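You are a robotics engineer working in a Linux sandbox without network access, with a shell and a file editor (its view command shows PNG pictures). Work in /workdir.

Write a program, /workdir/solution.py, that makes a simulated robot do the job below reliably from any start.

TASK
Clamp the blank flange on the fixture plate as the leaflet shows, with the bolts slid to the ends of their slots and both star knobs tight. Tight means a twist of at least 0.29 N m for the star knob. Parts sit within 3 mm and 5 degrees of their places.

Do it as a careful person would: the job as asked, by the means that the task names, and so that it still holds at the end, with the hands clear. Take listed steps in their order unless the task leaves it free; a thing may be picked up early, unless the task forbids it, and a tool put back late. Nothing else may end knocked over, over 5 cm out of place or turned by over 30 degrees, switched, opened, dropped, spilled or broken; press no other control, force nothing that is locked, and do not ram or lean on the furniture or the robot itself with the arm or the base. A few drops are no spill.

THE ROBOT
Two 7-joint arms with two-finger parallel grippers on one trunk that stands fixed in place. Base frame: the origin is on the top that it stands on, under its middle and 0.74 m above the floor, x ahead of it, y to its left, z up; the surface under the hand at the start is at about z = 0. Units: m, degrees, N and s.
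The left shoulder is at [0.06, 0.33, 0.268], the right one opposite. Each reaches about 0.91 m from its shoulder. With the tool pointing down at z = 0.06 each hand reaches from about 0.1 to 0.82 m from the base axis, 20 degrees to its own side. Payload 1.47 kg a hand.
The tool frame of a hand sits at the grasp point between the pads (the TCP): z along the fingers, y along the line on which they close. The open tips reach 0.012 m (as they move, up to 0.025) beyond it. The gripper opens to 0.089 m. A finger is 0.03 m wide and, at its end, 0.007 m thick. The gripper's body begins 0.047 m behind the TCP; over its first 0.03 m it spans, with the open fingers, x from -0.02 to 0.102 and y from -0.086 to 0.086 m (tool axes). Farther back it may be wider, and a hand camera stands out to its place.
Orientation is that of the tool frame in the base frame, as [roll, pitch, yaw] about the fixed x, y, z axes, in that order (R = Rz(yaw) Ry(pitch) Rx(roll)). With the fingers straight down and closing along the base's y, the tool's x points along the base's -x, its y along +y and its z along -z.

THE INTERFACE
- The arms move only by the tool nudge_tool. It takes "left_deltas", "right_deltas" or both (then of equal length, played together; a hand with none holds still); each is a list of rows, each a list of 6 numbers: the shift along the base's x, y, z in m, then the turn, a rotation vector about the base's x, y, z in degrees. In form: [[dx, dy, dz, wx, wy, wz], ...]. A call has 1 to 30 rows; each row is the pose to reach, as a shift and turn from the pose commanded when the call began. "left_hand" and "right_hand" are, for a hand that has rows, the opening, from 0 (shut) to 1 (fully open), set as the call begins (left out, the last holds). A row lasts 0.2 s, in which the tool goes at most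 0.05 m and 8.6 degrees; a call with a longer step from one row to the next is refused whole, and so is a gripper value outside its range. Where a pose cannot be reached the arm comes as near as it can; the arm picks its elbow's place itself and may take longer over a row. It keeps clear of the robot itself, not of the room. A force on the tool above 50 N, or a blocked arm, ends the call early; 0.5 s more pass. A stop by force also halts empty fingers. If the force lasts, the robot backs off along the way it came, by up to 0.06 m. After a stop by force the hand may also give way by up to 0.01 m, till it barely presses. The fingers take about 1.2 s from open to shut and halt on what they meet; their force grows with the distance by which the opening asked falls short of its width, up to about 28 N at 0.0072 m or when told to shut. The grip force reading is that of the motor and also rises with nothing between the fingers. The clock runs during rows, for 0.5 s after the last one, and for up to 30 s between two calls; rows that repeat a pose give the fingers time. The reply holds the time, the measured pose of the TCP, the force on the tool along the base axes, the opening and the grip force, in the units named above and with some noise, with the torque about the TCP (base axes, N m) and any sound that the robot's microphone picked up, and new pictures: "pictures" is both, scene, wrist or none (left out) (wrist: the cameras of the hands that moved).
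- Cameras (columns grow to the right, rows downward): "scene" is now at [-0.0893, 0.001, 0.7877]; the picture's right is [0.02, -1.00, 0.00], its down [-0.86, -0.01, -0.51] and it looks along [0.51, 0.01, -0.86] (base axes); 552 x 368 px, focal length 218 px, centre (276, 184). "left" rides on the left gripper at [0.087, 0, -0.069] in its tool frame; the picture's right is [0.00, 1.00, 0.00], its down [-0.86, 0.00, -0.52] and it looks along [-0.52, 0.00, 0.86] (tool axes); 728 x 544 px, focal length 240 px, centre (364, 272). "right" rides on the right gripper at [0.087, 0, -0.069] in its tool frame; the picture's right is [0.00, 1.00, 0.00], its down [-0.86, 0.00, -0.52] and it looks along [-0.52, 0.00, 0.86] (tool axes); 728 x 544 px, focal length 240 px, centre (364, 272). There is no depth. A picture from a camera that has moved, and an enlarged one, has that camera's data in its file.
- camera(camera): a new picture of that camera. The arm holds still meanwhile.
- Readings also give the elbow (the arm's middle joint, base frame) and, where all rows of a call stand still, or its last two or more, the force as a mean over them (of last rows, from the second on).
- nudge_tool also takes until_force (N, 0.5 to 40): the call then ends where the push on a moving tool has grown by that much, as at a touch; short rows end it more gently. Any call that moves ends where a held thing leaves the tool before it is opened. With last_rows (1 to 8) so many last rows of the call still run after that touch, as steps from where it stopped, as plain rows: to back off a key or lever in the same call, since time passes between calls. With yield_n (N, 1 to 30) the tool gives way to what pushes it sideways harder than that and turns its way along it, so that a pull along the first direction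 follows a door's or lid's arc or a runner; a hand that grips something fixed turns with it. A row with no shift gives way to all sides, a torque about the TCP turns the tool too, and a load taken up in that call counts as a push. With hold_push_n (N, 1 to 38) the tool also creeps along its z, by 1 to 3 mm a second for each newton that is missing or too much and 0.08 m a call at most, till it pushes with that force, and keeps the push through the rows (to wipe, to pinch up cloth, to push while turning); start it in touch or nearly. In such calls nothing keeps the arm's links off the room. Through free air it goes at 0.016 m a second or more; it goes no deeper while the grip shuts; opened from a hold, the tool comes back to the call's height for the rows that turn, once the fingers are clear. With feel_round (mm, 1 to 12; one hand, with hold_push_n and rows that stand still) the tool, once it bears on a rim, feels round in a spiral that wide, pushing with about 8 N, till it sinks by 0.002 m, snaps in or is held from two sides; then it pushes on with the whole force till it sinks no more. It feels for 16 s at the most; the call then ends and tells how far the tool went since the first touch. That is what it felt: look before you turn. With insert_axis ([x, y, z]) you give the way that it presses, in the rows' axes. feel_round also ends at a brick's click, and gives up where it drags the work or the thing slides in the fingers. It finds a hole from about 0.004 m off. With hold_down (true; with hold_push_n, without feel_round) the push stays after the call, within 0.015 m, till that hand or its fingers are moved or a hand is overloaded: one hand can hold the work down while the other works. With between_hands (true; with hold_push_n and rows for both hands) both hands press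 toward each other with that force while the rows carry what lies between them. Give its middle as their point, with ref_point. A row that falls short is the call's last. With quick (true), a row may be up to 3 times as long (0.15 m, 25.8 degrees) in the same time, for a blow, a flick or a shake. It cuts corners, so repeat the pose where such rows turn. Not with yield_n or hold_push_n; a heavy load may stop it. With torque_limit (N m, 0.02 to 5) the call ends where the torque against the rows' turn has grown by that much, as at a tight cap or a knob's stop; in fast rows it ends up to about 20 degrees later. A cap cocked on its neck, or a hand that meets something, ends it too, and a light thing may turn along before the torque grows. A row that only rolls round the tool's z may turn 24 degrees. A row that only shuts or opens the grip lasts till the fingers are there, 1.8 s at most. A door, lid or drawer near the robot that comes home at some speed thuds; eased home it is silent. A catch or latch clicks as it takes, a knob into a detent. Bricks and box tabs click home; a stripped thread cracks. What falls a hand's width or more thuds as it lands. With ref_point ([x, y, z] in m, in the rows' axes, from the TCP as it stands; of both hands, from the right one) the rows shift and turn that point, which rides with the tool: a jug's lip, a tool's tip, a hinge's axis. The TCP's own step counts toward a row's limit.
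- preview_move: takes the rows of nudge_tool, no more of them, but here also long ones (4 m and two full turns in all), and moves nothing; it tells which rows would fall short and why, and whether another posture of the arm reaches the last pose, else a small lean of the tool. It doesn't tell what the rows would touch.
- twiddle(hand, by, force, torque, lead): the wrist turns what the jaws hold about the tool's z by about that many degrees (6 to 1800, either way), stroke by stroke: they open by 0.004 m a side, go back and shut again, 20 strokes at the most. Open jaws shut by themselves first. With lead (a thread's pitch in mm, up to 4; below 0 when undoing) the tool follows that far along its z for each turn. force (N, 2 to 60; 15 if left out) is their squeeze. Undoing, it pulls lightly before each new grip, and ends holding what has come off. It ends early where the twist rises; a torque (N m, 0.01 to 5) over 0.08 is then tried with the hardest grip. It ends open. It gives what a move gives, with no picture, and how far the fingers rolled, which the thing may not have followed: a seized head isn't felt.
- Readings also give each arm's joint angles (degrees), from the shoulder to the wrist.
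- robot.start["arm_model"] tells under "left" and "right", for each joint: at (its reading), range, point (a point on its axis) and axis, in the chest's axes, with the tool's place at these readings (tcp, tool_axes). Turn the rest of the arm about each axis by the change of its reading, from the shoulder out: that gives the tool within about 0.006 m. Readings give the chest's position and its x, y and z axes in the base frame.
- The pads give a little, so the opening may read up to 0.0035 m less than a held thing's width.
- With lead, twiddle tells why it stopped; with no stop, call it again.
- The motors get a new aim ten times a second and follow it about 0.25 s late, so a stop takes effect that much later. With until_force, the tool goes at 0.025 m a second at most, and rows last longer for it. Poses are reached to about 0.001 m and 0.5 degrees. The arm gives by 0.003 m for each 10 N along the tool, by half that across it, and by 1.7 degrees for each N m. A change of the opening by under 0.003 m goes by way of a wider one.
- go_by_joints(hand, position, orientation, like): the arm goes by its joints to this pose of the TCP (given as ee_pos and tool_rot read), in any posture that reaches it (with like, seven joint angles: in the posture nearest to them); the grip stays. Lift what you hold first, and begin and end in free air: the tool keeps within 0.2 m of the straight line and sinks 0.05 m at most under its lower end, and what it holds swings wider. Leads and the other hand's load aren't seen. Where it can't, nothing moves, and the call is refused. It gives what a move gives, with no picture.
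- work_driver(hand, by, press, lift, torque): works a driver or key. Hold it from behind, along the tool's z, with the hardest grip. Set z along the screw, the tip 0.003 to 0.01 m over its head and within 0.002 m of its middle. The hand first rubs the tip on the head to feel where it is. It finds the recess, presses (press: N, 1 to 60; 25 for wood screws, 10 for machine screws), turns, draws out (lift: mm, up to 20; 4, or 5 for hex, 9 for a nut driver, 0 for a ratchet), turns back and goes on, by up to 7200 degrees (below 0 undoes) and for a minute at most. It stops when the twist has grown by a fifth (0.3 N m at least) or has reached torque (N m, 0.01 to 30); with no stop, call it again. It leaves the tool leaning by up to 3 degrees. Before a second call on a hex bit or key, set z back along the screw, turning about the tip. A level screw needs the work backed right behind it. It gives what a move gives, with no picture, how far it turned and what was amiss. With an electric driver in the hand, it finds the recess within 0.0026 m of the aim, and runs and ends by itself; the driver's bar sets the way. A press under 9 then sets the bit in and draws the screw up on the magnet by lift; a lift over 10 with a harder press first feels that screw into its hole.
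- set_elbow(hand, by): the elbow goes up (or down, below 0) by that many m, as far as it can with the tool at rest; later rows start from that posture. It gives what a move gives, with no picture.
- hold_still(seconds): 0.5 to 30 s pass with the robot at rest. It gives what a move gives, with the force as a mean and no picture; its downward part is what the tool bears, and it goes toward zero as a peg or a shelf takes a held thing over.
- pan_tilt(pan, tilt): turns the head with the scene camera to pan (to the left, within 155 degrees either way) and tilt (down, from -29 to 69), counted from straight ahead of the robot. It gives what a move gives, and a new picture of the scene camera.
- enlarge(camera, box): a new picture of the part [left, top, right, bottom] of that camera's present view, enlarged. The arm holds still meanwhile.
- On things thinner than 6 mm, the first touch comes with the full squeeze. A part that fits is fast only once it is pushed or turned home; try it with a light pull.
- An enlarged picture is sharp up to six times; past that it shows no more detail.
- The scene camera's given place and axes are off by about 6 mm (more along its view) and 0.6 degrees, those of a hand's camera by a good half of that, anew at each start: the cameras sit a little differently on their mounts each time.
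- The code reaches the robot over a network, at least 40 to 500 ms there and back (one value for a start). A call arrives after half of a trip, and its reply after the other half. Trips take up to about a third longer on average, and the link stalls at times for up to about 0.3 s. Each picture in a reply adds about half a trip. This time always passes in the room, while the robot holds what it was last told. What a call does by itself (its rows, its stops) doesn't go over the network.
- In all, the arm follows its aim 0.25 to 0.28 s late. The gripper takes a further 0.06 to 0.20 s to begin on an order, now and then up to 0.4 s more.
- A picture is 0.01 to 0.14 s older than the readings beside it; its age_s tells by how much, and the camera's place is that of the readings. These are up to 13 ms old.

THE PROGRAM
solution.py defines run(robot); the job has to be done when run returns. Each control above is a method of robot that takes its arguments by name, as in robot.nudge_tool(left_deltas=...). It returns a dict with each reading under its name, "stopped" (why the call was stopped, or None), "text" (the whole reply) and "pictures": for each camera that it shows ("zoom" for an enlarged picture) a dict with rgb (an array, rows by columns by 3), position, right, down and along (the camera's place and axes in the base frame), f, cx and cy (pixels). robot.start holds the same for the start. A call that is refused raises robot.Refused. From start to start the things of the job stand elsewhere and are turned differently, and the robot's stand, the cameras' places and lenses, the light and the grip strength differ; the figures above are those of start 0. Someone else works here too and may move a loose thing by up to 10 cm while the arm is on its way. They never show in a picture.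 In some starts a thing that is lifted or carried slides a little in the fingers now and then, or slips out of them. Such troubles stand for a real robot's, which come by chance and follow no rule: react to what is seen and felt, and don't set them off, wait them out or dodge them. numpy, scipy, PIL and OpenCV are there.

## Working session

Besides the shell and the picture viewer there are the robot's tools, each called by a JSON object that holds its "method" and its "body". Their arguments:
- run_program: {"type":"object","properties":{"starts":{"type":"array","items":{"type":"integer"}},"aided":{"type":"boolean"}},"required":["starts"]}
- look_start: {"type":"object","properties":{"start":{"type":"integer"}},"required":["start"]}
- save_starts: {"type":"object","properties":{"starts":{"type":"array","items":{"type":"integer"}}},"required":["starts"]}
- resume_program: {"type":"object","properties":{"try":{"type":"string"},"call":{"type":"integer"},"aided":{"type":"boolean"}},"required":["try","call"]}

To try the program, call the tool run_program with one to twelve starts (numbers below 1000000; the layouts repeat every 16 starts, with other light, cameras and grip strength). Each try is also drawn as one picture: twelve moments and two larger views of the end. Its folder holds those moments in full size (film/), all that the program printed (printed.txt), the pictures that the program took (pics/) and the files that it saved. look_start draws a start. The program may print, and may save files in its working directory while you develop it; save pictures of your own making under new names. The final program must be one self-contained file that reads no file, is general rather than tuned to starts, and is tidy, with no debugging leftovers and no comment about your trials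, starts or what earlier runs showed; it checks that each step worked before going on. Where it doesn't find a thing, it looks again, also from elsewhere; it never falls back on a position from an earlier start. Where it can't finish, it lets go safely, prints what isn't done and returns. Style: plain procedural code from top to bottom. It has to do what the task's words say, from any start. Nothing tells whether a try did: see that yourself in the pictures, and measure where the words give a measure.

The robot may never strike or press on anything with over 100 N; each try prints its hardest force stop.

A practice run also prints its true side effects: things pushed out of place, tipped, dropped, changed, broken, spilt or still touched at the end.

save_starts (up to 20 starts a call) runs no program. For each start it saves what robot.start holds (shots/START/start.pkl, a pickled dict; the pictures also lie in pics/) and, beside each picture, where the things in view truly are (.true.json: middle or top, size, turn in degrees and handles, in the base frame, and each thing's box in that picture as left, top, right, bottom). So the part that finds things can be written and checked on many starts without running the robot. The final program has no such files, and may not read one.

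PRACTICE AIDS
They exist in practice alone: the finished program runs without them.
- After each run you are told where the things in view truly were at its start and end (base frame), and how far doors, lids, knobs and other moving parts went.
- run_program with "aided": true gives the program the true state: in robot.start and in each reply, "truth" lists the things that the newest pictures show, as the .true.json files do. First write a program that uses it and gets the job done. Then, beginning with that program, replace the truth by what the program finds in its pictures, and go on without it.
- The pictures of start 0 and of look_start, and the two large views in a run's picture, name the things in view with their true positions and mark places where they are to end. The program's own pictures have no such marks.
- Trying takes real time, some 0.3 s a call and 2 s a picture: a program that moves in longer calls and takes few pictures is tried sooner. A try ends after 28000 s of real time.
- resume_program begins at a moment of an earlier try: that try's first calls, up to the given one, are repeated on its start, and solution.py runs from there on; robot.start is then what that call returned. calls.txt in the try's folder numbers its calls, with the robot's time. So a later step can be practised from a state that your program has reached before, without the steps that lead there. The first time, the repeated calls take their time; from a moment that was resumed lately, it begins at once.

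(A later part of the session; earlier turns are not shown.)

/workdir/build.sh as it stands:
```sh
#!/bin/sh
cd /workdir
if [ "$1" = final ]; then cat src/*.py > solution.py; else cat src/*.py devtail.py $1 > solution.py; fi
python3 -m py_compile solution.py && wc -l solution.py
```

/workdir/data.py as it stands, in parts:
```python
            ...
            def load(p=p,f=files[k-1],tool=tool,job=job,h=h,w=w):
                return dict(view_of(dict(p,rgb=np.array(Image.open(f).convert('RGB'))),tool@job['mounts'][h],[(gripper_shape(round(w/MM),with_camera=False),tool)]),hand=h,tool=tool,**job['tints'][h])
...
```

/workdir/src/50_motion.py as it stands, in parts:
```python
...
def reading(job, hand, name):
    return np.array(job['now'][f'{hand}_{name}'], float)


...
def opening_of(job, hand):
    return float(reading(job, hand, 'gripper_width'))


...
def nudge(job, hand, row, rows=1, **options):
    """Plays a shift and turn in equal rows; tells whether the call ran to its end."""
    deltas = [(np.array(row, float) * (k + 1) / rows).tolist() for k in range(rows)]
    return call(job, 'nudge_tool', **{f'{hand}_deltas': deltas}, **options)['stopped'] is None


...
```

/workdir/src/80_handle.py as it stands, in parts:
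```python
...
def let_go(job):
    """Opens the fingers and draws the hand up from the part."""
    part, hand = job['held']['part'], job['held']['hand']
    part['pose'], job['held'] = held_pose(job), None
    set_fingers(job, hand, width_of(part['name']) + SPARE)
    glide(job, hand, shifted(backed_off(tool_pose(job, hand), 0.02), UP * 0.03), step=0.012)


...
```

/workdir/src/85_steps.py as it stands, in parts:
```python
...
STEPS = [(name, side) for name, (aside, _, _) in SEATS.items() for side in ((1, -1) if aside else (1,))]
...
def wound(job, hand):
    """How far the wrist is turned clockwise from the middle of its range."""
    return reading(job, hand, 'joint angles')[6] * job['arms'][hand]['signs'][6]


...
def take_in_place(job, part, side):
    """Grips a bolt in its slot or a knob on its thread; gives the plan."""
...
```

View /workdir/runs/025_start1023/film.png

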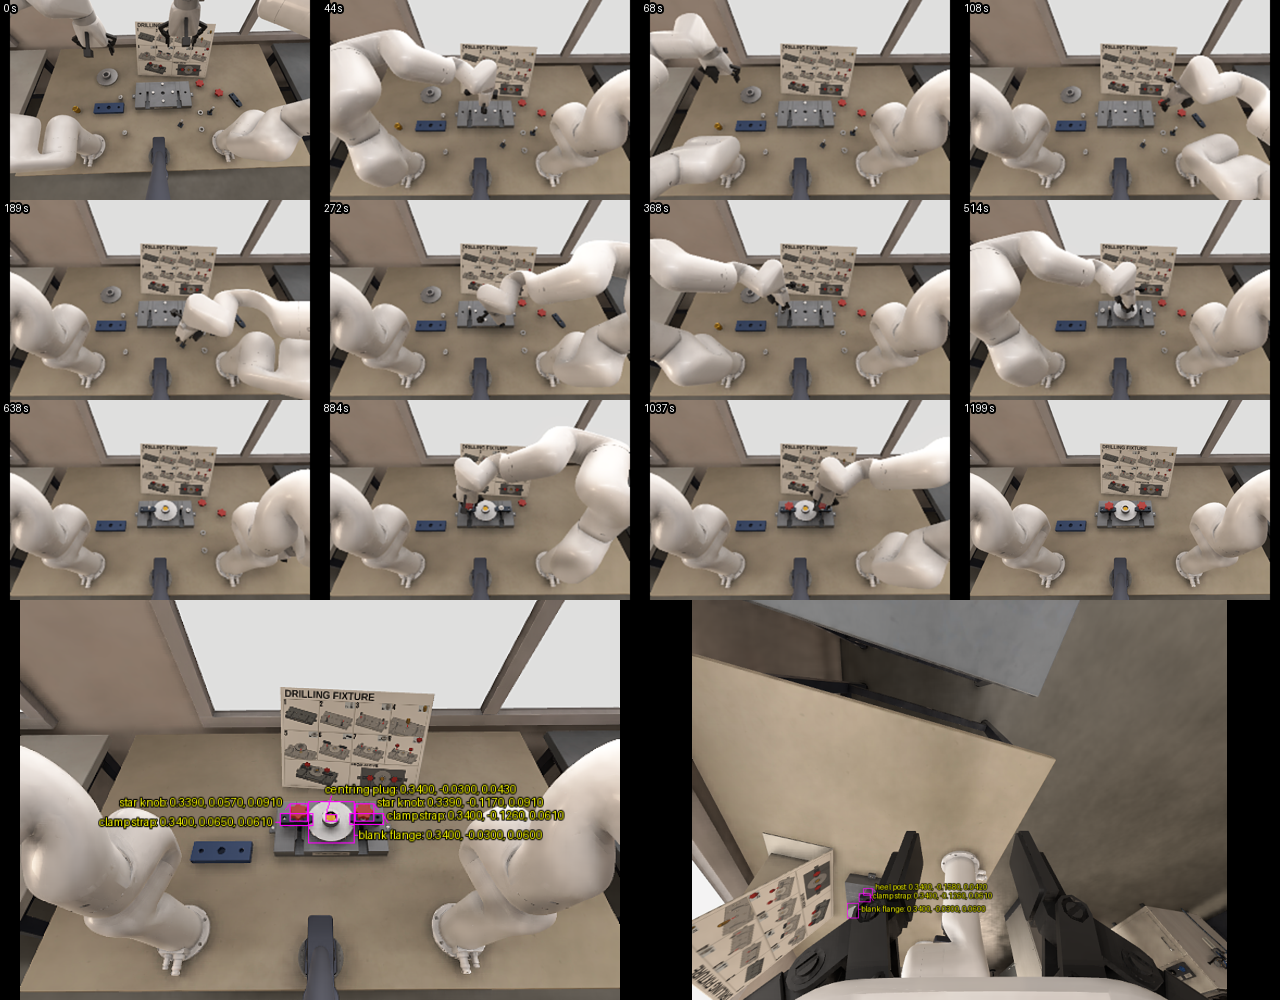

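```bash
cd /workdir && sed -n '/===== flange/,/===== strap/p' runs/025_start1013/debug.txt | cut -c1-200; echo; sed -n '/===== post 1/,/===== post -1/p' runs/025_start1011/debug.txt | cut -c1-200; echo; sed -n '/===== strap -1/,/===== knob/p' runs/025_start1023/debug.txt | cut -c1-200; python3 slides.py 025; ls pics | head -80
```

```text
[176] ===== flange 1 t 391.1
[176] plan_step left cost 0.5 relay None open 0.062 at [ 0.4429  0.401  -0.    ] pitch 0 yaw -45
[182] confirm True 1.34 moved [-0.  0. -0.] err [-0.1  0.  -0. ] yaw 0.3 tilt 0.0/0
[186] take width 0.0479 z 0.036 F [-0.8  1.4  0. ]
[188] measure_hold change [-0.5  0.2  0.7] [-0. -0. -0.] err [-1.2 -0.6 -0.1] yaw 0.3 tilt 0.1/0
[189] check_hold raises Trouble the flange is not where it was
[189] lower raises Trouble the flange is not where it was
[189] try_step raises Trouble the flange is not where it was
[196] detect flange(0.444,0.399,0) 1.23
[196] find_again last [0.4431 0.3995 0.126 ]
[196] plan_step left cost 0.5 relay None open 0.062 at [ 0.4438  0.3991 -0.    ] pitch 0 yaw -45
[200] confirm True 1.34 moved [-0.3 -0.6 -0. ] err [-0.6 -0.5 -0. ] yaw 0.0 tilt 0.0/0
[204] take width 0.0474 z 0.0372 F [-0.1 -0.5  0.6]
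[206] measure_hold change [0.1 0.1 0.7] [-0.   0.1  0. ] err [-1.2 -0.2 -0.4] yaw -0.3 tilt 0.4/0
[210] measure_hold change [0. 0. 0.] [-0. -0. -0.] err [ 0.4 -0.2 -0.9] yaw 0.2 tilt 0.0/0
[213] push_to left [  0.6  -0.9 -21.9] F [-0.1 -2.7 -3.8] stop
[214]    stop nudge_tool {'hold_push_n': 7, 'feel_round': 4, 'insert_axis': [0, 0, -1]} stopped in row 3 (left hand): it sank and bears again, or is held from two sides; the commanded pose is now the 
[214] lower True off [-0.4  0.5 -1. ]
[217] measure_on_plate flange score 0.80 [0.3392 0.0706 0.044 ] err [-0.8  0.6 -0. ] yaw 0.0 tilt 0.0/0
[217] check_seat [-0.8  0.7 -0. ]
[217] ===== strap 1 t 471.2

[101] ===== post 1 t 195.7
[101] plan_step right cost 0.6 relay None open 0.038 at [ 0.1629  0.0833 -0.    ] pitch 0 yaw 60
[106] confirm True 1.48 moved [ 0.2  0.4 -0. ] err [ 0.1 -0.2 -0.6] yaw 0.2 tilt 0.0/0
[110] take width 0.0236 z 0.0423 F [ 0.2 -0.2  0.4]
[112] measure_hold change [-0.1 -0.1  0.4] [ 0.  0. -0.] err [-0.1 -0.8 -1.3] yaw 0.1 tilt 0.2/0
[116] measure_hold change [ 0.  -0.1  0. ] [-0.  0. -0.] err [-0.7 -0.1 -1.3] yaw 0.2 tilt 0.1/0
[119] push_to left [  1.2  -0.1 -13.2] F [ 0.2  0.7 -0.2] stop
[120]    stop nudge_tool {'hold_push_n': 7, 'feel_round': 4, 'insert_axis': [0, 0, -1]} stopped in row 3 (right hand): it sank and bears again, or is held from two sides; the commanded pose is now the
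[120] lower True off [-0.4  0.1 -0.6]
[123] measure_on_plate post score 0.91 [0.3402 0.0984 0.022 ] err [ 0.2  0.4 -0.6] yaw -0.1 tilt 0.0/0
[123] check_seat [-0.2  0.5  0. ]
[123] ===== post -1 t 230.7

[235] ===== strap -1 t 576.8
[235] plan_step right cost 8.7 relay None open 0.042 at [ 0.136  -0.4397 -0.    ] pitch 30 yaw -90
[242] confirm True 1.18 moved [-0.2 -0.4 -0. ] err [-0.2 -0.1 -0. ] yaw -0.1 tilt 0.0/0
[246] feel_down z 0.0285 F [-0.4  0.1  0.5] True
[247] take width 0.0281 z 0.0293 F [-1.4  0.1  2.6]
[249] measure_hold change [-0.1 -0.1  0.5] [-0.1  0.1 -0.1] err [ 0.4  0.8 -0.1] yaw 0.1 tilt 0.2/0
[250] check_hold raises Trouble the strap is not where it was
[250] lower raises Trouble the strap is not where it was
[250] try_step raises Trouble the strap is not where it was
[257] detect strap(0.136,-0.451,0) 1.19
[257] find_again last [ 0.1317 -0.4744  0.1263]
[257] plan_step right cost 9.5 relay None open 0.042 at [ 0.1358 -0.4507 -0.    ] pitch 30 yaw -90
[261] confirm True 1.20 moved [-0.2  0.3 -0. ] err [-0.4  0.5 -0. ] yaw -0.2 tilt 0.0/0
[265] feel_down z 0.0282 F [ 0.5  0.2 -0.6] True
[266] take width 0.0281 z 0.0293 F [1.9 0.1 4.8]
[268] measure_hold change [ 0.2 -0.1  0.5] [-0.   0.2 -0. ] err [-0.5 -0.   0.4] yaw 0.0 tilt 0.1/0
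[272] measure_hold change [ 0.  -0.   0.1] [-0.   0.1 -0. ] err [ 0.1 -0.2  0.6] yaw 0.0 tilt 0.2/0
[275] push_to left [-0.1 -0.1 -3.8] F [-0.1 -0.5 -1.9] stop
[275] lower True off [0.2 0.3 0.7]
[278] measure_on_plate strap score 0.67 [ 0.3406 -0.125   0.054 ] err [0.6 0.  0. ] yaw 0.0 tilt 0.0/0
[278] measure_on_plate bolt score 0.52 [ 0.3401 -0.116   0.012 ] err [ 0.1  1.  -0. ] yaw -2.1 tilt 0.0/0
[278] check_seat [0.4 0.6 0. ]
[278] ===== washer 1 t 671.5
[278] plan_step right cost 5.2 relay None open 0.042 at [ 0.2249 -0.232   0.    ] pitch 10 yaw 90
[283] confirm True 1.43 moved [-0.4  0.4  0. ] err [-0.5  0.4  0. ] yaw -0.2 tilt 0.0/0
[287] feel_down z 0.0261 F [-0.8  0.1  0.5] True
[288] take width 0.0277 z 0.0275 F [1.5 0.  2.5]
[290] measure_hold change [ 0.1 -0.1  0.6] [-0.  0. -0.] err [-0.4 -0.   1. ] yaw 0.0 tilt 0.2/0
[293] measure_hold change [-0. -0. -0.] [-0.  0. -0.] err [-0.4  0.4  0. ] yaw -0.1 tilt 0.1/0
[296] push_to left [-0.4  0.1 -4.4] F [-0.2  0.7  0.3] stop
[296] lower True off [0.3 0.3 0.9]
[299] measure_on_plate washer score 0.86 [0.3397 0.0569 0.068 ] err [-0.3 -0.1  0. ] yaw -0.0 tilt 0.0/0
[299] measure_on_plate bolt score 0.00 [0.3395 0.0568 0.012 ] err [-0.5 -0.2 -0. ] yaw 1.0 tilt 0.0/0
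[299] check_seat [-0.2 -0.   0. ]
[299] ===== washer -1 t 727.9
[299] plan_step right cost 13.3 relay True open 0.042 at [ 0.1304 -0.2236  0.    ] pitch 30 yaw 90
[304] confirm True 1.06 moved [ 0.4 -0.1  0. ] err [-0.2  0.3  0. ] yaw 0.4 tilt 0.0/0
[308] feel_down z 0.0283 F [0.1 0.7 1.6] True
[309] take width 0.0278 z 0.0293 F [1.  0.2 2.7]
[311] measure_hold change [-0.2 -0.1  0.7] [0.  0.1 0. ] err [-0.   0.4  0.9] yaw 0.3 tilt 0.1/0
[313]    stop go_by_joints {'hand': 'right'} stopped (right hand): the held thing left the tool; the commanded pose is now the measured one ['heard: thud']
[313] check_hold raises Trouble the washer is not where it was
[313] try_step raises Trouble the washer is not where it was
[321] detect washer(0.163,-0.157,0) 0.86
[321] find_again last [0.1795 0.0328 0.0958]
[321] plan_step right cost 4.7 relay None open 0.042 at [ 0.1632 -0.1575 -0.    ] pitch 10 yaw 90
[325] confirm True 1.42 moved [ 0.2 -0.4  0. ] err [0.5 0.1 0. ] yaw -0.4 tilt 0.0/0
[329] feel_down z 0.026 F [-0.3 -0.4  0.6] True
[330] take width 0.0277 z 0.0272 F [-1.  -1.4  3.6]
[332] measure_hold change [ 0.1 -0.1  0.9] [-0.  0. -0.] err [-0.3  0.1  0.5] yaw -0.5 tilt 0.2/0
[335] measure_hold change [-0. -0.  0.] [-0.   0.1 -0. ] err [ 1.1 -0.1  0.1] yaw -0.2 tilt 0.3/0
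[338] push_to left [ 0.1  0.1 -4. ] F [-0.1 -1.1  0.5] stop
[338] lower True off [-0.  -0.3  0.4]
[341] measure_on_plate washer score 0.86 [ 0.3402 -0.1162  0.068 ] err [ 0.2 -0.2  0. ] yaw 0.4 tilt 0.0/0
[341] measure_on_plate bolt score 0.00 [ 0.3401 -0.116   0.012 ] err [ 0.1  1.  -0. ] yaw -2.1 tilt 0.0/0
[341] check_seat [0.  0.9 0. ]
[341] ===== knob 1 t 829.3
### runs/025_start1009
  315 nudge star knob      +31 t 31.5-32.3 rise 0.084-0.084 far 0.62-0.62 tool [ 2.6 -0.5 -0.6] world [ 1.2 -2.4  0.5] w 0.0451->0.0451 
  lifts 13
### runs/025_start1011
  135 nudge heel post      +1 t 0.0-1.2 rise 0.000-0.025 far 0.00-0.00 tool [-1.2  0.8 23.3] world [ -1.2  -0.6 -23.3] w 0.0236->0.02 
  137 nudge heel post      +3 t 1.2-2.7 rise 0.025-0.025 far 0.00-0.00 tool [ 0.8 -1.9  2. ] world [ 0.8  1.9 -2. ] w 0.0236->0.0002 F
  253 go_by clamp strap    +4 t 4.7-7.2 rise 0.125-0.097 far 0.03-0.25 tool [ 1.1 -0.1  2.2] world [-0.1 -0.2 -2.4] w 0.0281->0.0281 
  436 go_by star knob      +4 t 3.6-5.2 rise 0.095-0.097 far 0.00-0.21 tool [ 4.  -0.7 -0.5] world [3.2 2.6 0.5] w 0.0448->0.0448 
  lifts 15
### runs/025_start1012
  lifts 12
### runs/025_start1013
  lifts 13
### runs/025_start1015
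  156 go_by centring plug  +3 t 1.3-4.1 rise 0.025-0.095 far 0.00-0.00 tool [ 0.8 -0.2  2. ] world [ 0.2 -0.8 -2. ] w 0.0297->0.0292 
  205 go_by clamp strap    +5 t 7.4-9.6 rise 0.134-0.125 far 0.39-0.64 tool [-0.6 -0.1  3.7] world [ 0.1  0.6 -3.7] w 0.0279->0.0279 
  252 go_by thick washer   +5 t 7.9-8.9 rise 0.124-0.097 far 0.50-0.50 tool [0. 0. 2.] world [ 0.  0. -2.] w 0.0281->0.0281 
  292 go_by star knob      +4 t 4.3-7.0 rise 0.125-0.097 far 0.00-0.51 tool [ 0.3 -0.5  6.4] world [ 0.   0.6 -6.4] w 0.045->0.045 
  lifts 13
### runs/025_start1021
  97 nudge slot bolt      +11 t 16.8-19.2 rise 0.013-0.014 far 0.24-0.26 tool [ 1.5 -0.4  1.3] world [-0.2  1.  -1.8] w 0.0117->0.0117 F
  181 go_by blank flange   +4 t 4.5-7.3 rise 0.125-0.125 far 0.00-0.37 tool [-0.8  0.6  4.1] world [-1.   0.2 -4.1] w 0.0481->0.0473 
  229 go_by clamp strap    +4 t 5.5-7.5 rise 0.220-0.220 far 0.00-0.32 tool [-0.1 -0.6  4.9] world [-0.6 -0.1 -4.9] w 0.0283->0.0283 
  250 nudge thick washer   +1 t 0.0-1.4 rise 0.000-0.023 far 0.00-0.00 tool [-0.7  2.1 22.4] world [  0.4  -2.2 -22.4] w 0.028->0.0212 
  251 go_by thick washer   +2 t 1.4-2.4 rise 0.023-0.025 far 0.00-0.00 tool [-1.  -1.9  2.3] world [-1.8  1.1 -2.3] w 0.028->0.0 
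  lifts 15
### runs/025_start1022
  lifts 13
### runs/025_start1023
  228 go_by clamp strap    +4 t 6.1-9.6 rise 0.125-0.098 far 0.00-0.51 tool [-0.1  0.4  2.8] world [ 0.4 -0.  -2.8] w 0.0279->0.0279 
  250 go_by clamp strap    +3 t 1.6-6.2 rise 0.022-0.126 far 0.01-0.03 tool [ 41.7  -0.2 121.1] world [   4.1   23.2 -125.9] w 0.0281->0.0 
  313 go_by thick washer   +4 t 4.8-7.5 rise 0.095-0.095 far 0.03-0.26 tool [ 35.5 160.4  10.7] world [160.4  25.1 -27.3] w 0.0278->0.0 
  432 go_by star knob      +4 t 5.6-8.0 rise 0.126-0.098 far 0.00-0.15 tool [ 1.  -0.3 -1.8] world [0.7 0.7 1.8] w 0.0451->0.0451 
  lifts 14
a.png
b.png
leaf.png
m.png
m2.png
parts.png
starts0.png
starts1.png
```

View /workdir/pics/leaf.png

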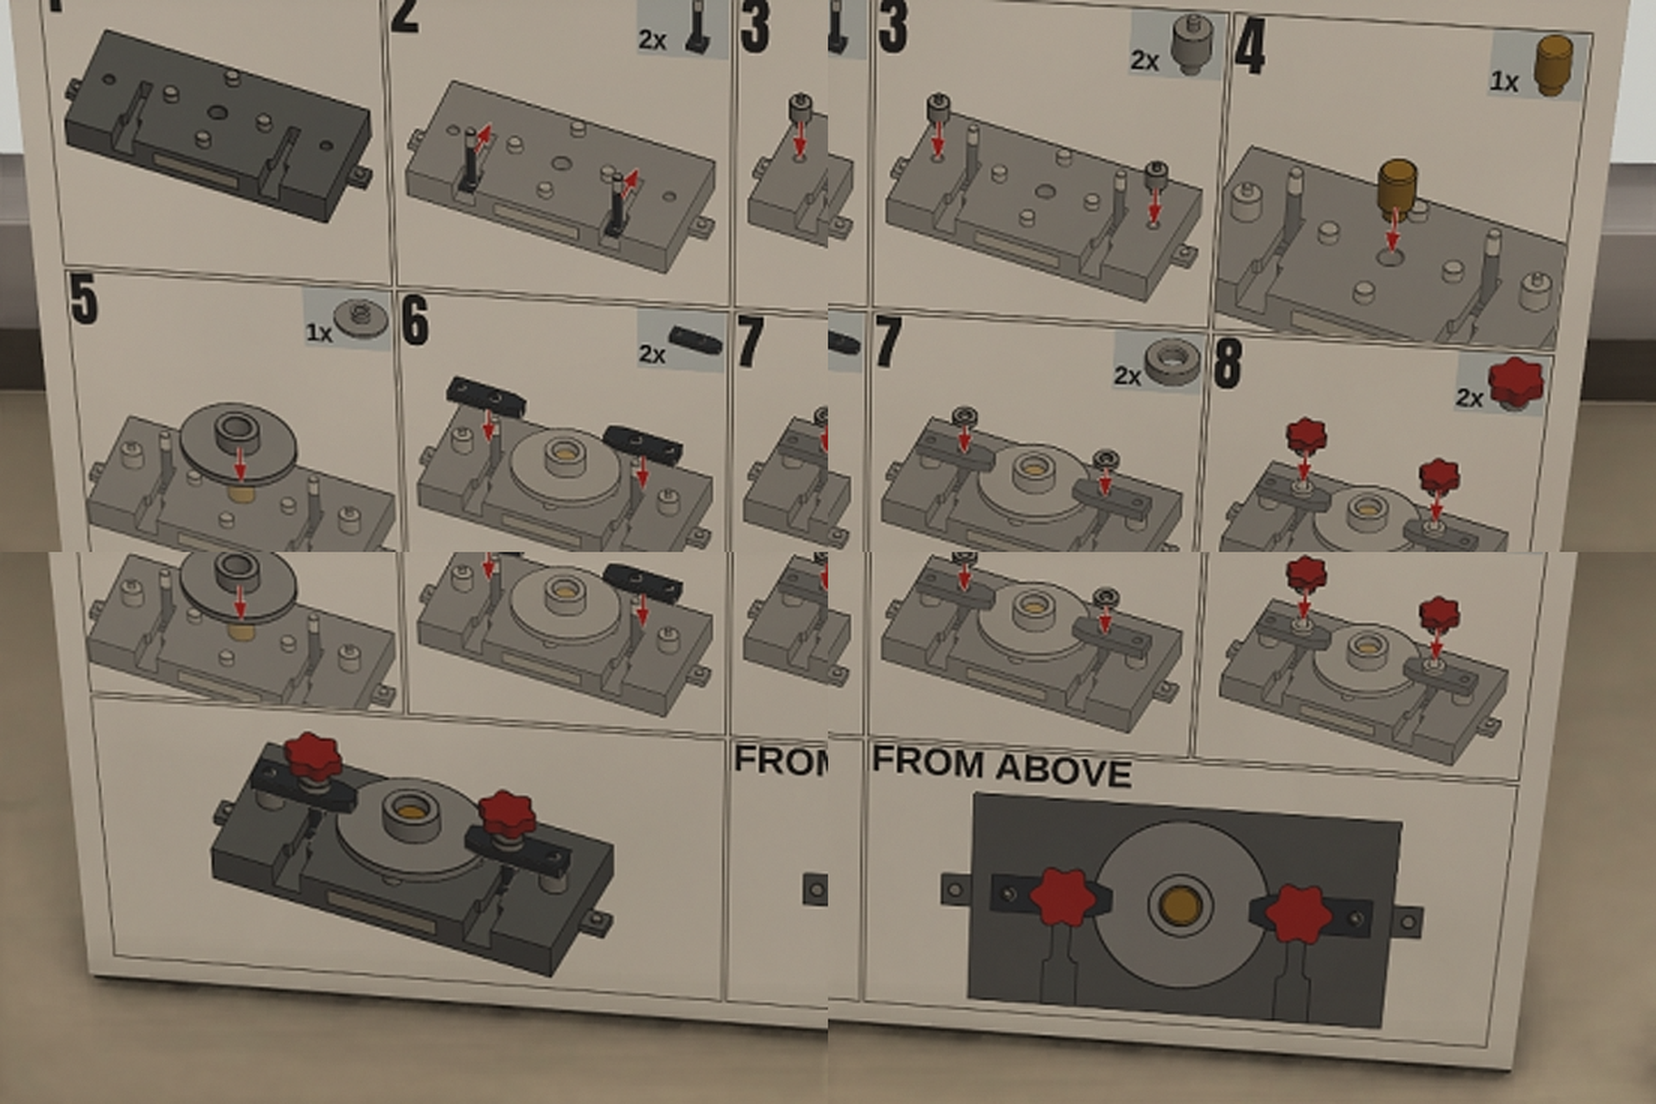

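```bash
cd /workdir && cat > t39.py <<'E'
import pickle,glob,numpy as np,sys,re,collections
snd=collections.Counter()
for f in sorted(glob.glob(f'runs/{sys.argv[1]}*/log.pkl')):
    L=pickle.load(open(f,'rb'))
    seq=[];out=[]
    for n,kw,r in L:
        for l in r.get('text','').split('\n'):
            if 'heard' in l or 'sound' in l: snd[l[:60]]+=1
        h=[h for h in('left','right') if kw.get(h+'_deltas')==[[0,0,0,0,0,-5]]]
        if h: seq.append(r[h[0]+'_moment'][2])
        elif seq: out.append(seq); seq=[]
    print(f[5:-8],*[s[-7:] for s in out if max(s)>0.15],sep='\n    ')
print(snd)
E
python3 t39.py 025
```

```text
025_start1009
    [0.31, 0.31, 0.29, 0.23, 0.2, 0.21, 0.2]
    [0.2, 0.26, 0.29, 0.37, 0.33, 0.44, 0.45]
    [0.23, 0.32, 0.33, 0.35, 0.35, 0.46, 0.46]
    [0.39, 0.57, 0.52]
025_start1011
    [0.24, 0.28, 0.37, 0.31, 0.37, 0.44, 0.41]
    [0.14, 0.27, 0.3, 0.34, 0.37, 0.43, 0.45]
    [0.5, 0.51]
025_start1012
    [0.37, 0.3, 0.35, 0.45, 0.39, 0.43, 0.5]
    [0.25, 0.24, 0.31, 0.33, 0.39, 0.43, 0.47]
    [0.53, 0.47]
025_start1013
    [0.21, 0.24, 0.27, 0.34, 0.27, 0.41, 0.45]
    [0.29, 0.33, 0.32, 0.33, 0.37, 0.43, 0.47]
    [0.5, 0.5]
025_start1015
    [0.32, 0.41, 0.38, 0.43, 0.35, 0.51, 0.54]
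    [0.29, 0.26, 0.32, 0.37, 0.34, 0.4, 0.44]
    [0.64, 0.52]
025_start1021
    [0.21, 0.27, 0.27, 0.34, 0.39, 0.43, 0.42]
    [0.32, 0.32, 0.36, 0.43, 0.38, 0.42, 0.44]
    [0.49, 0.5]
025_start1022
    [0.31, 0.37, 0.39, 0.36, 0.37, 0.4, 0.55]
    [0.27, 0.28, 0.35, 0.35, 0.3, 0.48, 0.46]
    [0.49, 0.57]
025_start1023
    [0.34, 0.34, 0.38, 0.4, 0.34, 0.52, 0.63]
    [0.29, 0.33, 0.34, 0.39, 0.37, 0.46, 0.41]
    [0.63, 0.51]
Counter({'heard: thud': 1})
```

```bash
cd /workdir && cat > over.py <<'E'


# ---- thread margin experiment
_clear = stand_clear


def stand_clear(job):
    if len(job['seated']) == len(STEPS) and int(job['robot'].start['left_ee_pos'][0] * 1e4) % 3 == 0:
        part = job['seated']['knob', -1]
        plan = take_in_place(job, part, -1)
        hand, series = plan['hand'], []
        while wound(job, hand) < 150 and len(series) < 30:
            nudge(job, hand, [0, 0, 0, 0, 0, -5])
            series.append(float(reading(job, hand, 'moment')[2]))
            if 'heard' in job['now']['text']:
                series.append([l for l in job['now']['text'].split('\n') if 'heard' in l])
                break
        print('over', series, opening_of(job, hand))
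        let_go(job)
    _clear(job)
E
./build.sh over.py
```

```text
1806 solution.py
```

{"method": "run_program", "body": {"starts": [1008,1010,1014,1016,1017,1018,1019,1020], "aided": true}}

```text
start 1008: the program ran to its end; ended at 951 s after 542 calls; force stops 0; side effects: none; picture: runs/026_start1008/film.png
truly, at the start (base frame, m): centring plug middle [0.177, 0.086, 0.023], turned 138.0 degrees; blank flange middle [0.459, 0.442, 0.016], turned 14.0 degrees; heel post middle [0.369, 0.296, 0.02], turned -12.0 degrees; slot bolt middle [0.362, -0.402, 0.039], turned -164.0 degrees; clamp strap middle [0.513, -0.228, 0.007], turned 117.0 degrees; thick washer middle [0.429, -0.09, 0.004], turned -49.0 degrees; heel post middle [0.194, 0.296, 0.02], turned -94.0 degrees; slot bolt middle [0.377, -0.215, 0.039], turned 136.0 degrees; clamp strap middle [0.363, -0.321, 0.007], turned -175.0 degrees; thick washer middle [0.508, -0.327, 0.004], turned 34.0 degrees; star knob middle [0.17, -0.248, 0.015], turned 35.0 degrees; star knob middle [0.198, -0.333, 0.015], turned -132.0 degrees; leaflet middle [0.607, 0.069, 0.133], turned -95.0 degrees
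truly, at the end (base frame, m): centring plug middle [0.34, 0.07, 0.043], turned 167.0 degrees; blank flange middle [0.34, 0.07, 0.06], turned -48.0 degrees; heel post middle [0.34, 0.198, 0.042], turned -42.0 degrees; clamp strap middle [0.34, 0.165, 0.061], turned 89.0 degrees; thick washer middle [0.34, -0.017, 0.072], turned 35.0 degrees; heel post middle [0.34, -0.058, 0.042], turned -114.0 degrees; clamp strap middle [0.34, -0.025, 0.061], turned -90.0 degrees; star knob middle [0.339, -0.017, 0.091], turned -85.0 degrees; star knob middle [0.34, 0.157, 0.091], turned -106.0 degrees
The flange is clamped and both knobs are tight.
over [0.49, 0.52, 0.63, 0.55, 0.75, 0.73, 0.59, 0.68, 0.76, 0.73, 0.77, 0.6, 0.51, 0.44, 0.37, 0.27, 0.18, -0.01, 0.15, 0.13, 0.74, 0.75, 0.69, 0.53, 0.39, 0.43, 0.28, 0.34, 0.37, 0.23] 0.0483
cpu 195 MB 371

start 1010: the program ran to its end; ended at 1205 s after 601 calls; force stops 0; side effects: none; picture: runs/026_start1010/film.png
truly, at the start (base frame, m): centring plug middle [0.34, 0.403, 0.023], turned 103.0 degrees; blank flange middle [0.395, 0.532, 0.016], turned -1.0 degrees; heel post middle [0.145, 0.175, 0.02], turned -36.0 degrees; slot bolt middle [0.427, -0.168, 0.039], turned -138.0 degrees; clamp strap middle [0.258, -0.202, 0.007], turned 120.0 degrees; thick washer middle [0.352, -0.245, 0.004], turned -88.0 degrees; heel post middle [0.427, 0.306, 0.02], turned 123.0 degrees; slot bolt middle [0.148, -0.194, 0.039], turned -84.0 degrees; clamp strap middle [0.568, -0.148, 0.007], turned -172.0 degrees; thick washer middle [0.478, -0.164, 0.004], turned 28.0 degrees; star knob middle [0.388, -0.056, 0.015], turned 151.0 degrees; star knob middle [0.195, -0.329, 0.015], turned 96.0 degrees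; leaflet middle [0.594, 0.191, 0.133], turned -92.0 degrees; pin holder middle [0.265, 0.47, 0.011], turned -90.0 degrees
truly, at the end (base frame, m): centring plug middle [0.34, 0.17, 0.043], turned 77.0 degrees; blank flange middle [0.34, 0.17, 0.06], turned -63.0 degrees; heel post middle [0.34, 0.042, 0.042], turned -65.0 degrees; slot bolt middle [0.339, 0.257, 0.052], turned -3.0 degrees; clamp strap middle [0.34, 0.074, 0.061], turned -90.0 degrees; thick washer middle [0.34, 0.083, 0.072], turned -30.0 degrees; heel post middle [0.34, 0.298, 0.042], turned 34.0 degrees; slot bolt middle [0.339, 0.083, 0.052], turned -94.0 degrees; clamp strap middle [0.34, 0.265, 0.061], turned 90.0 degrees; thick washer middle [0.34, 0.257, 0.072], turned 89.0 degrees; star knob middle [0.339, 0.257, 0.091], turned 62.0 degrees; star knob middle [0.339, 0.083, 0.091], turned 89.0 degrees; pin holder middle [0.265, 0.47, 0.011], turned -90.0 degrees
the post is not where it was; trying again
the knob is not where it was; trying again
The flange is clamped and both knobs are tight.
cpu 463 MB 369

start 1014: the program ran to its end; ended at 856 s after 467 calls; force stops 0; side effects: none; picture: runs/026_start1014/film.png
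truly, at the start (base frame, m): centring plug middle [0.418, 0.506, 0.023], turned 1.0 degrees; blank flange middle [0.445, 0.381, 0.016], turned -89.0 degrees; heel post middle [0.195, 0.174, 0.02], turned -94.0 degrees; slot bolt middle [0.149, -0.199, 0.039], turned 57.0 degrees; clamp strap middle [0.34, -0.318, 0.007], turned -172.0 degrees; thick washer middle [0.478, -0.235, 0.004], turned 49.0 degrees; heel post middle [0.189, 0.31, 0.02], turned 14.0 degrees; slot bolt middle [0.239, 0.025, 0.039], turned 109.0 degrees; clamp strap middle [0.438, -0.128, 0.007], turned 120.0 degrees; thick washer middle [0.226, -0.124, 0.004], turned 56.0 degrees; star knob middle [0.424, -0.38, 0.015], turned 176.0 degrees; star knob middle [0.123, -0.078, 0.015], turned -128.0 degrees; leaflet middle [0.601, 0.044, 0.133], turned -90.0 degrees; pin holder middle [0.265, 0.37, 0.011], turned -90.0 degrees
truly, at the end (base frame, m): centring plug middle [0.34, 0.07, 0.043], turned -58.0 degrees; blank flange middle [0.34, 0.07, 0.06], turned -119.0 degrees; heel post middle [0.34, 0.198, 0.042], turned -7.0 degrees; clamp strap middle [0.339, -0.026, 0.061], turned -88.0 degrees; thick washer middle [0.34, 0.157, 0.072], turned 140.0 degrees; heel post middle [0.34, -0.058, 0.042], turned 114.0 degrees; slot bolt middle [0.34, 0.157, 0.052], turned 87.0 degrees; clamp strap middle [0.34, 0.165, 0.061], turned 89.0 degrees; star knob middle [0.34, 0.157, 0.091], turned -159.0 degrees; star knob middle [0.34, -0.017, 0.091], turned 36.0 degrees
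The flange is clamped and both knobs are tight.
cpu 190 MB 368

start 1016: the program ran to its end; ended at 1009 s after 469 calls; force stops 0; side effects: none; picture: runs/026_start1016/film.png
truly, at the start (base frame, m): centring plug middle [0.259, 0.584, 0.023], turned -177.0 degrees; blank flange middle [0.48, 0.427, 0.016], turned -90.0 degrees; heel post middle [0.446, 0.106, 0.02], turned 174.0 degrees; slot bolt middle [0.094, 0.073, 0.039], turned 107.0 degrees; clamp strap middle [0.257, -0.24, 0.007], turned 91.0 degrees; thick washer middle [0.224, -0.002, 0.004], turned 147.0 degrees; heel post middle [0.182, 0.254, 0.02], turned 156.0 degrees; slot bolt middle [0.404, -0.052, 0.039], turned -34.0 degrees; clamp strap middle [0.08, -0.18, 0.007], turned -147.0 degrees; thick washer middle [0.165, -0.174, 0.004], turned -30.0 degrees; star knob middle [0.241, -0.097, 0.015], turned -68.0 degrees; star knob middle [0.383, -0.131, 0.015], turned -147.0 degrees; leaflet middle [0.596, 0.083, 0.133], turned -94.0 degrees; pin holder middle [0.265, 0.42, 0.011], turned -90.0 degrees
truly, at the end (base frame, m): centring plug middle [0.34, 0.12, 0.043], turned 93.0 degrees; blank flange middle [0.34, 0.12, 0.06], turned -118.0 degrees; heel post middle [0.34, 0.248, 0.042], turned -64.0 degrees; slot bolt middle [0.339, 0.033, 0.052], turned 86.0 degrees; clamp strap middle [0.34, 0.215, 0.061], turned 90.0 degrees; thick washer middle [0.34, 0.207, 0.072], turned 55.0 degrees; heel post middle [0.34, -0.008, 0.042], turned -83.0 degrees; slot bolt middle [0.34, 0.207, 0.052], turned -93.0 degrees; clamp strap middle [0.34, 0.024, 0.061], turned -90.0 degrees; star knob middle [0.34, 0.207, 0.091], turned -105.0 degrees; star knob middle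 [0.339, 0.033, 0.091], turned 153.0 degrees; pin holder middle [0.265, 0.42, 0.011], turned -90.0 degrees
The flange is clamped and both knobs are tight.
cpu 184 MB 368

start 1017: the program ran to its end; ended at 908 s after 507 calls; force stops 0; side effects: none; picture: runs/026_start1017/film.png
truly, at the start (base frame, m): centring plug middle [0.419, 0.308, 0.023], turned -3.0 degrees; blank flange middle [0.514, 0.445, 0.016], turned 58.0 degrees; heel post middle [0.362, 0.311, 0.02], turned 148.0 degrees; slot bolt middle [0.177, 0.091, 0.039], turned -64.0 degrees; clamp strap middle [0.11, -0.207, 0.007], turned 13.0 degrees; thick washer middle [0.176, -0.317, 0.004], turned -67.0 degrees; heel post middle [0.202, 0.02, 0.02], turned 36.0 degrees; slot bolt middle [0.327, -0.409, 0.039], turned 84.0 degrees; clamp strap middle [0.34, -0.178, 0.007], turned 106.0 degrees; thick washer middle [0.243, -0.104, 0.004], turned 91.0 degrees; star knob middle [0.399, -0.291, 0.015], turned 115.0 degrees; star knob middle [0.592, -0.224, 0.015], turned 12.0 degrees; leaflet middle [0.618, 0.114, 0.133], turned -89.0 degrees; pin holder middle [0.265, 0.37, 0.011], turned -90.0 degrees
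truly, at the end (base frame, m): centring plug middle [0.34, 0.07, 0.043], turned -31.0 degrees; blank flange middle [0.34, 0.07, 0.06], turned -3.0 degrees; heel post middle [0.34, 0.198, 0.042], turned 95.0 degrees; slot bolt middle [0.339, -0.017, 0.052], turned -94.0 degrees; clamp strap middle [0.34, -0.025, 0.061], turned -89.0 degrees; thick washer middle [0.34, -0.017, 0.072], turned 18.0 degrees; heel post middle [0.34, -0.058, 0.042], turned 79.0 degrees; clamp strap middle [0.34, 0.166, 0.061], turned 91.0 degrees; star knob middle [0.339, -0.017, 0.091], turned 33.0 degrees; star knob middle [0.339, 0.157, 0.091], turned 12.0 degrees
The flange is clamped and both knobs are tight.
over [0.41, 0.51, 0.49, 0.57, 0.57, 0.61, 0.69, 0.77, 0.78, 0.83, 0.88, 0.92, 0.8, 1.0, 0.83, 0.68, 0.62, 0.46, 0.42, 0.26, 0.11, 0.11, 0.18, 0.71, 1.02, 0.95, 0.86] 0.0484
cpu 144 MB 371

start 1018: the program ran to its end; ended at 867 s after 469 calls; force stops 0; side effects: none; picture: runs/026_start1018/film.png
truly, at the start (base frame, m): centring plug middle [0.132, -0.154, 0.023], turned -134.0 degrees; blank flange middle [0.387, 0.003, 0.016], turned -178.0 degrees; heel post middle [0.243, -0.07, 0.02], turned -71.0 degrees; slot bolt middle [0.257, -0.447, 0.039], turned -81.0 degrees; clamp strap middle [0.261, -0.727, 0.007], turned -97.0 degrees; thick washer middle [0.391, -0.454, 0.004], turned -35.0 degrees; heel post middle [0.433, 0.161, 0.02], turned 18.0 degrees; slot bolt middle [0.155, -0.437, 0.039], turned -65.0 degrees; clamp strap middle [0.069, -0.628, 0.007], turned -79.0 degrees; thick washer middle [0.361, -0.592, 0.004], turned -28.0 degrees; star knob middle [0.442, -0.701, 0.015], turned 168.0 degrees; star knob middle [0.479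, -0.514, 0.015], turned 158.0 degrees; leaflet middle [0.588, -0.172, 0.133], turned -85.0 degrees; pin holder middle [0.265, 0.07, 0.011], turned -90.0 degrees
truly, at the end (base frame, m): centring plug middle [0.34, -0.23, 0.043], turned 171.0 degrees; blank flange middle [0.34, -0.23, 0.06], turned 151.0 degrees; heel post middle [0.34, -0.102, 0.042], turned -160.0 degrees; slot bolt middle [0.339, -0.143, 0.052], turned -3.0 degrees; clamp strap middle [0.34, -0.326, 0.061], turned -89.0 degrees; thick washer middle [0.34, -0.143, 0.072], turned 80.0 degrees; heel post middle [0.34, -0.358, 0.042], turned -72.0 degrees; clamp strap middle [0.34, -0.134, 0.061], turned 89.0 degrees; thick washer middle [0.34, -0.317, 0.072], turned 94.0 degrees; star knob middle [0.34, -0.317, 0.091], turned -164.0 degrees; star knob middle [0.339, -0.143, 0.091], turned 140.0 degrees
The flange is clamped and both knobs are tight.
cpu 140 MB 374

start 1019: the program ran to its end; ended at 920 s after 477 calls; force stops 0; side effects: none; picture: runs/026_start1019/film.png
truly, at the start (base frame, m): centring plug middle [0.167, 0.214, 0.023], turned 99.0 degrees; blank flange middle [0.393, 0.309, 0.016], turned 74.0 degrees; heel post middle [0.339, 0.171, 0.02], turned 52.0 degrees; slot bolt middle [0.167, 0.003, 0.039], turned -111.0 degrees; thick washer middle [0.502, -0.471, 0.004], turned -56.0 degrees; heel post middle [0.212, 0.158, 0.02], turned -66.0 degrees; slot bolt middle [0.399, -0.265, 0.039], turned -8.0 degrees; clamp strap middle [0.265, -0.489, 0.007], turned -58.0 degrees; thick washer middle [0.443, -0.181, 0.004], turned -47.0 degrees; star knob middle [0.277, -0.225, 0.015], turned 134.0 degrees; star knob middle [0.196, -0.367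, 0.015], turned 61.0 degrees; leaflet middle [0.591, -0.075, 0.133], turned -86.0 degrees; pin holder middle [0.265, 0.27, 0.011], turned -90.0 degrees
truly, at the end (base frame, m): centring plug middle [0.34, -0.03, 0.043], turned 102.0 degrees; blank flange middle [0.34, -0.03, 0.06], turned 15.0 degrees; heel post middle [0.34, 0.098, 0.042], turned 51.0 degrees; slot bolt middle [0.339, 0.057, 0.052], turned -93.0 degrees; clamp strap middle [0.34, -0.126, 0.061], turned -89.0 degrees; thick washer middle [0.34, 0.057, 0.072], turned 62.0 degrees; heel post middle [0.34, -0.158, 0.042], turned -53.0 degrees; clamp strap middle [0.34, 0.065, 0.061], turned 90.0 degrees; star knob middle [0.339, 0.057, 0.091], turned 70.0 degrees; star knob middle [0.34, -0.117, 0.091], turned 27.0 degrees
The flange is clamped and both knobs are tight.
cpu 166 MB 372

start 1020: the program ran to its end; ended at 837 s after 468 calls; force stops 0; side effects: none; picture: runs/026_start1020/film.png
truly, at the start (base frame, m): centring plug middle [0.126, 0.22, 0.023], turned 159.0 degrees; blank flange middle [0.486, 0.336, 0.016], turned 162.0 degrees; heel post middle [0.221, 0.14, 0.02], turned -107.0 degrees; slot bolt middle [0.222, 0.014, 0.039], turned 49.0 degrees; clamp strap middle [0.22, -0.22, 0.007], turned 61.0 degrees; thick washer middle [0.41, -0.406, 0.004], turned -115.0 degrees; heel post middle [0.339, 0.336, 0.02], turned -83.0 degrees; slot bolt middle [0.121, -0.048, 0.039], turned -18.0 degrees; clamp strap middle [0.362, -0.527, 0.007], turned -67.0 degrees; thick washer middle [0.248, -0.474, 0.004], turned 33.0 degrees; star knob middle [0.206, -0.066, 0.015], turned 165.0 degrees; star knob middle [0.285, -0.314, 0.015], turned 164.0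 degrees; pin holder middle [0.265, 0.27, 0.011], turned -90.0 degrees; leaflet middle [0.563, -0.132, 0.133], turned -106.0 degrees
truly, at the end (base frame, m): centring plug middle [0.34, -0.03, 0.043], turned -135.0 degrees; blank flange middle [0.34, -0.03, 0.06], turned 105.0 degrees; heel post middle [0.34, -0.158, 0.042], turned -108.0 degrees; slot bolt middle [0.34, -0.117, 0.052], turned 87.0 degrees; clamp strap middle [0.34, -0.125, 0.061], turned -90.0 degrees; thick washer middle [0.34, 0.057, 0.072], turned -25.0 degrees; heel post middle [0.34, 0.098, 0.042], turned -108.0 degrees; slot bolt middle [0.339, 0.057, 0.052], turned -3.0 degrees; clamp strap middle [0.34, 0.066, 0.061], turned 90.0 degrees; star knob middle [0.339, 0.057, 0.091], turned 138.0 degrees; star knob middle [0.34, -0.117, 0.091], turned 143.0 degrees
the strap is not where it was; trying again
The flange is clamped and both knobs are tight.
cpu 165 MB 375
```

```bash
cd /workdir; cat > t40.py <<'E'
import pickle,glob,numpy as np,sys
for f in sorted(glob.glob('runs/02[256]*/log.pkl')):
    L=pickle.load(open(f,'rb'))
    F=[r[h+'_gripper_force'] for n,kw,r in L for h in('left','right') if kw.get(h+'_deltas')==[[0,0,0,0,0,-5]]]
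    if F: print(f[5:-8],round(np.median(F),1),end='; ')
E
python3 t40.py; echo; python3 t39.py 026; python3 slides.py 026; for d in runs/026*; do echo "== $d"; grep "raises\|REFUSED\|relay True\|preview\|CRASH" $d/debug.txt | cut -c1-170; done
```

```text
022_start259 27.3; 022_start260 27.1; 022_start261 27.5; 022_start269 23.6; 022_start271 27.0; 025_start1009 27.0; 025_start1011 21.5; 025_start1012 26.7; 025_start1013 26.3; 025_start1015 26.9; 025_start1021 26.1; 025_start1022 23.4; 025_start1023 25.7; 026_start1008 21.3; 026_start1010 27.3; 026_start1014 27.0; 026_start1016 27.2; 026_start1017 26.8; 026_start1018 27.2; 026_start1019 25.1; 026_start1020 27.0; 
026_start1008
    [0.27, 0.3, 0.37, 0.33, 0.39, 0.43, 0.45]
    [0.29, 0.32, 0.36, 0.34, 0.24, 0.45, 0.57]
    [0.42, 0.51]
    [0.53, 0.39, 0.43, 0.28, 0.34, 0.37, 0.23]
026_start1010
    [0.32, 0.33, 0.35, 0.38, 0.39, 0.46, 0.45]
    [0.53, 0.59]
    [0.25, 0.28, 0.33, 0.25, 0.4, 0.4, 0.44]
    [0.51, 0.71]
026_start1014
    [0.23, 0.21, 0.3, 0.29, 0.38, 0.41, 0.44]
    [0.25, 0.34, 0.41, 0.42, 0.38, 0.42, 0.55]
    [0.47, 0.49]
026_start1016
    [0.33, 0.3, 0.34, 0.39, 0.41, 0.43, 0.42]
    [0.2, 0.21, 0.3, 0.24, 0.32, 0.4, 0.45]
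    [0.47, 0.54]
026_start1017
    [0.29, 0.25, 0.35, 0.42, 0.41, 0.43, 0.49]
    [0.21, 0.29, 0.2, 0.34, 0.4, 0.4, 0.45]
    [0.56, 0.56]
    [0.11, 0.11, 0.18, 0.71, 1.02, 0.95, 0.86]
026_start1018
    [0.23, 0.24, 0.33, 0.32, 0.32, 0.42, 0.44]
    [0.27, 0.33, 0.41, 0.38, 0.34, 0.52, 0.56]
    [0.42, 0.47]
026_start1019
    [0.27, 0.26, 0.31, 0.3, 0.35, 0.42, 0.45]
    [0.25, 0.25, 0.28, 0.24, 0.33, 0.47, 0.42]
    [0.47, 0.29, 0.54, 0.59]
026_start1020
    [0.23, 0.29, 0.25, 0.29, 0.4, 0.4, 0.45]
    [0.27, 0.28, 0.35, 0.4, 0.38, 0.47, 0.43]
    [0.43, 0.53]
Counter()
### runs/026_start1008
  521 nudge star knob      +14 t 10.3-11.1 rise -0.002--0.002 far 0.00-0.00 tool [ 1.3 -0.7 -2. ] world [1.2 0.9 2. ] w 0.0444->0.0499 
  527 nudge star knob      +20 t 15.1-15.9 rise -0.001--0.001 far 0.00-0.00 tool [-2.   0.4  1.2] world [-2.   0.4 -1.2] w 0.0444->0.0449 
  529 nudge star knob      +22 t 16.7-17.6 rise -0.001--0.002 far 0.00-0.00 tool [ 1.9  0.  -0.8] world [ 1.6 -1.   0.8] w 0.0444->0.0468 
  531 nudge star knob      +24 t 18.4-19.1 rise -0.002--0.002 far 0.00-0.00 tool [-2.4  0.  -0.2] world [-1.8  1.6  0.2] w 0.0444->0.049 
  533 nudge star knob      +26 t 20.7-21.5 rise -0.002--0.002 far 0.00-0.00 tool [2.5 0.2 0.1] world [ 1.4 -2.1 -0.1] w 0.0444->0.0495 
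  lifts 14
### runs/026_start1010
  248 go_by clamp strap    +4 t 5.4-8.9 rise 0.220-0.220 far 0.04-0.47 tool [ 0.1 -0.4  3.4] world [ 0.4 -0.1 -3.4] w 0.0279->0.0279 
  lifts 13
### runs/026_start1014
  lifts 12
### runs/026_start1016
  244 nudge clamp strap    +6 t 7.0-9.5 rise 0.097-0.094 far 0.33-0.33 tool [0.8 0.3 2.3] world [ 0.3 -0.5 -2.4] w 0.0283->0.0283 
  lifts 12
### runs/026_start1017
  489 nudge star knob      +14 t 11.8-12.7 rise -0.001--0.001 far 0.00-0.00 tool [ 1.8 -0.  -0.9] world [ 1.5 -1.1  0.9] w 0.0448->0.0467 
  lifts 13
### runs/026_start1018
  96 nudge slot bolt      +12 t 13.8-18.6 rise 0.037-0.015 far 0.17-0.17 tool [ 1.3 -0.1  3.2] world [ 0.   0.5 -3.4] w 0.0115->0.0115 F
  lifts 12
### runs/026_start1019
  lifts 13
### runs/026_start1020
  203 go_by clamp strap    +3 t 1.2-6.0 rise 0.024-0.301 far 0.00-0.00 tool [ 13.7 -23.4 301.4] world [  29.1   -6.1 -301.2] w 0.028->0.0 
  lifts 13
== runs/026_start1008
[293] plan_step right cost 10.1 relay True open 0.059 at [ 0.1975 -0.332   0.    ] pitch 30 yaw 60
[390] plan_step right cost 10.1 relay True open 0.059 at [ 0.1703 -0.2481  0.    ] pitch 30 yaw 60
== runs/026_start1010
[158] take raises Trouble the post is not where it was
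[158] try_step raises Trouble the post is not where it was
[425] check_seat raises Trouble the knob is not where it was
[425] try_step raises Trouble the knob is not where it was
[489] plan_step right cost 10.7 relay True open 0.059 at [ 0.1957 -0.3294 -0.    ] pitch 30 yaw -0
== runs/026_start1014
== runs/026_start1016
== runs/026_start1017
[259] plan_step right cost 14.0 relay True open 0.042 at [ 0.1767 -0.317   0.    ] pitch 30 yaw 30
== runs/026_start1018
== runs/026_start1019
[362] plan_step right cost 10.1 relay True open 0.059 at [ 0.1959 -0.3672  0.    ] pitch 30 yaw -0
== runs/026_start1020
[203] check_hold raises Trouble the strap is not where it was
[203] lower raises Trouble the strap is not where it was
[203] try_step raises Trouble the strap is not where it was
```

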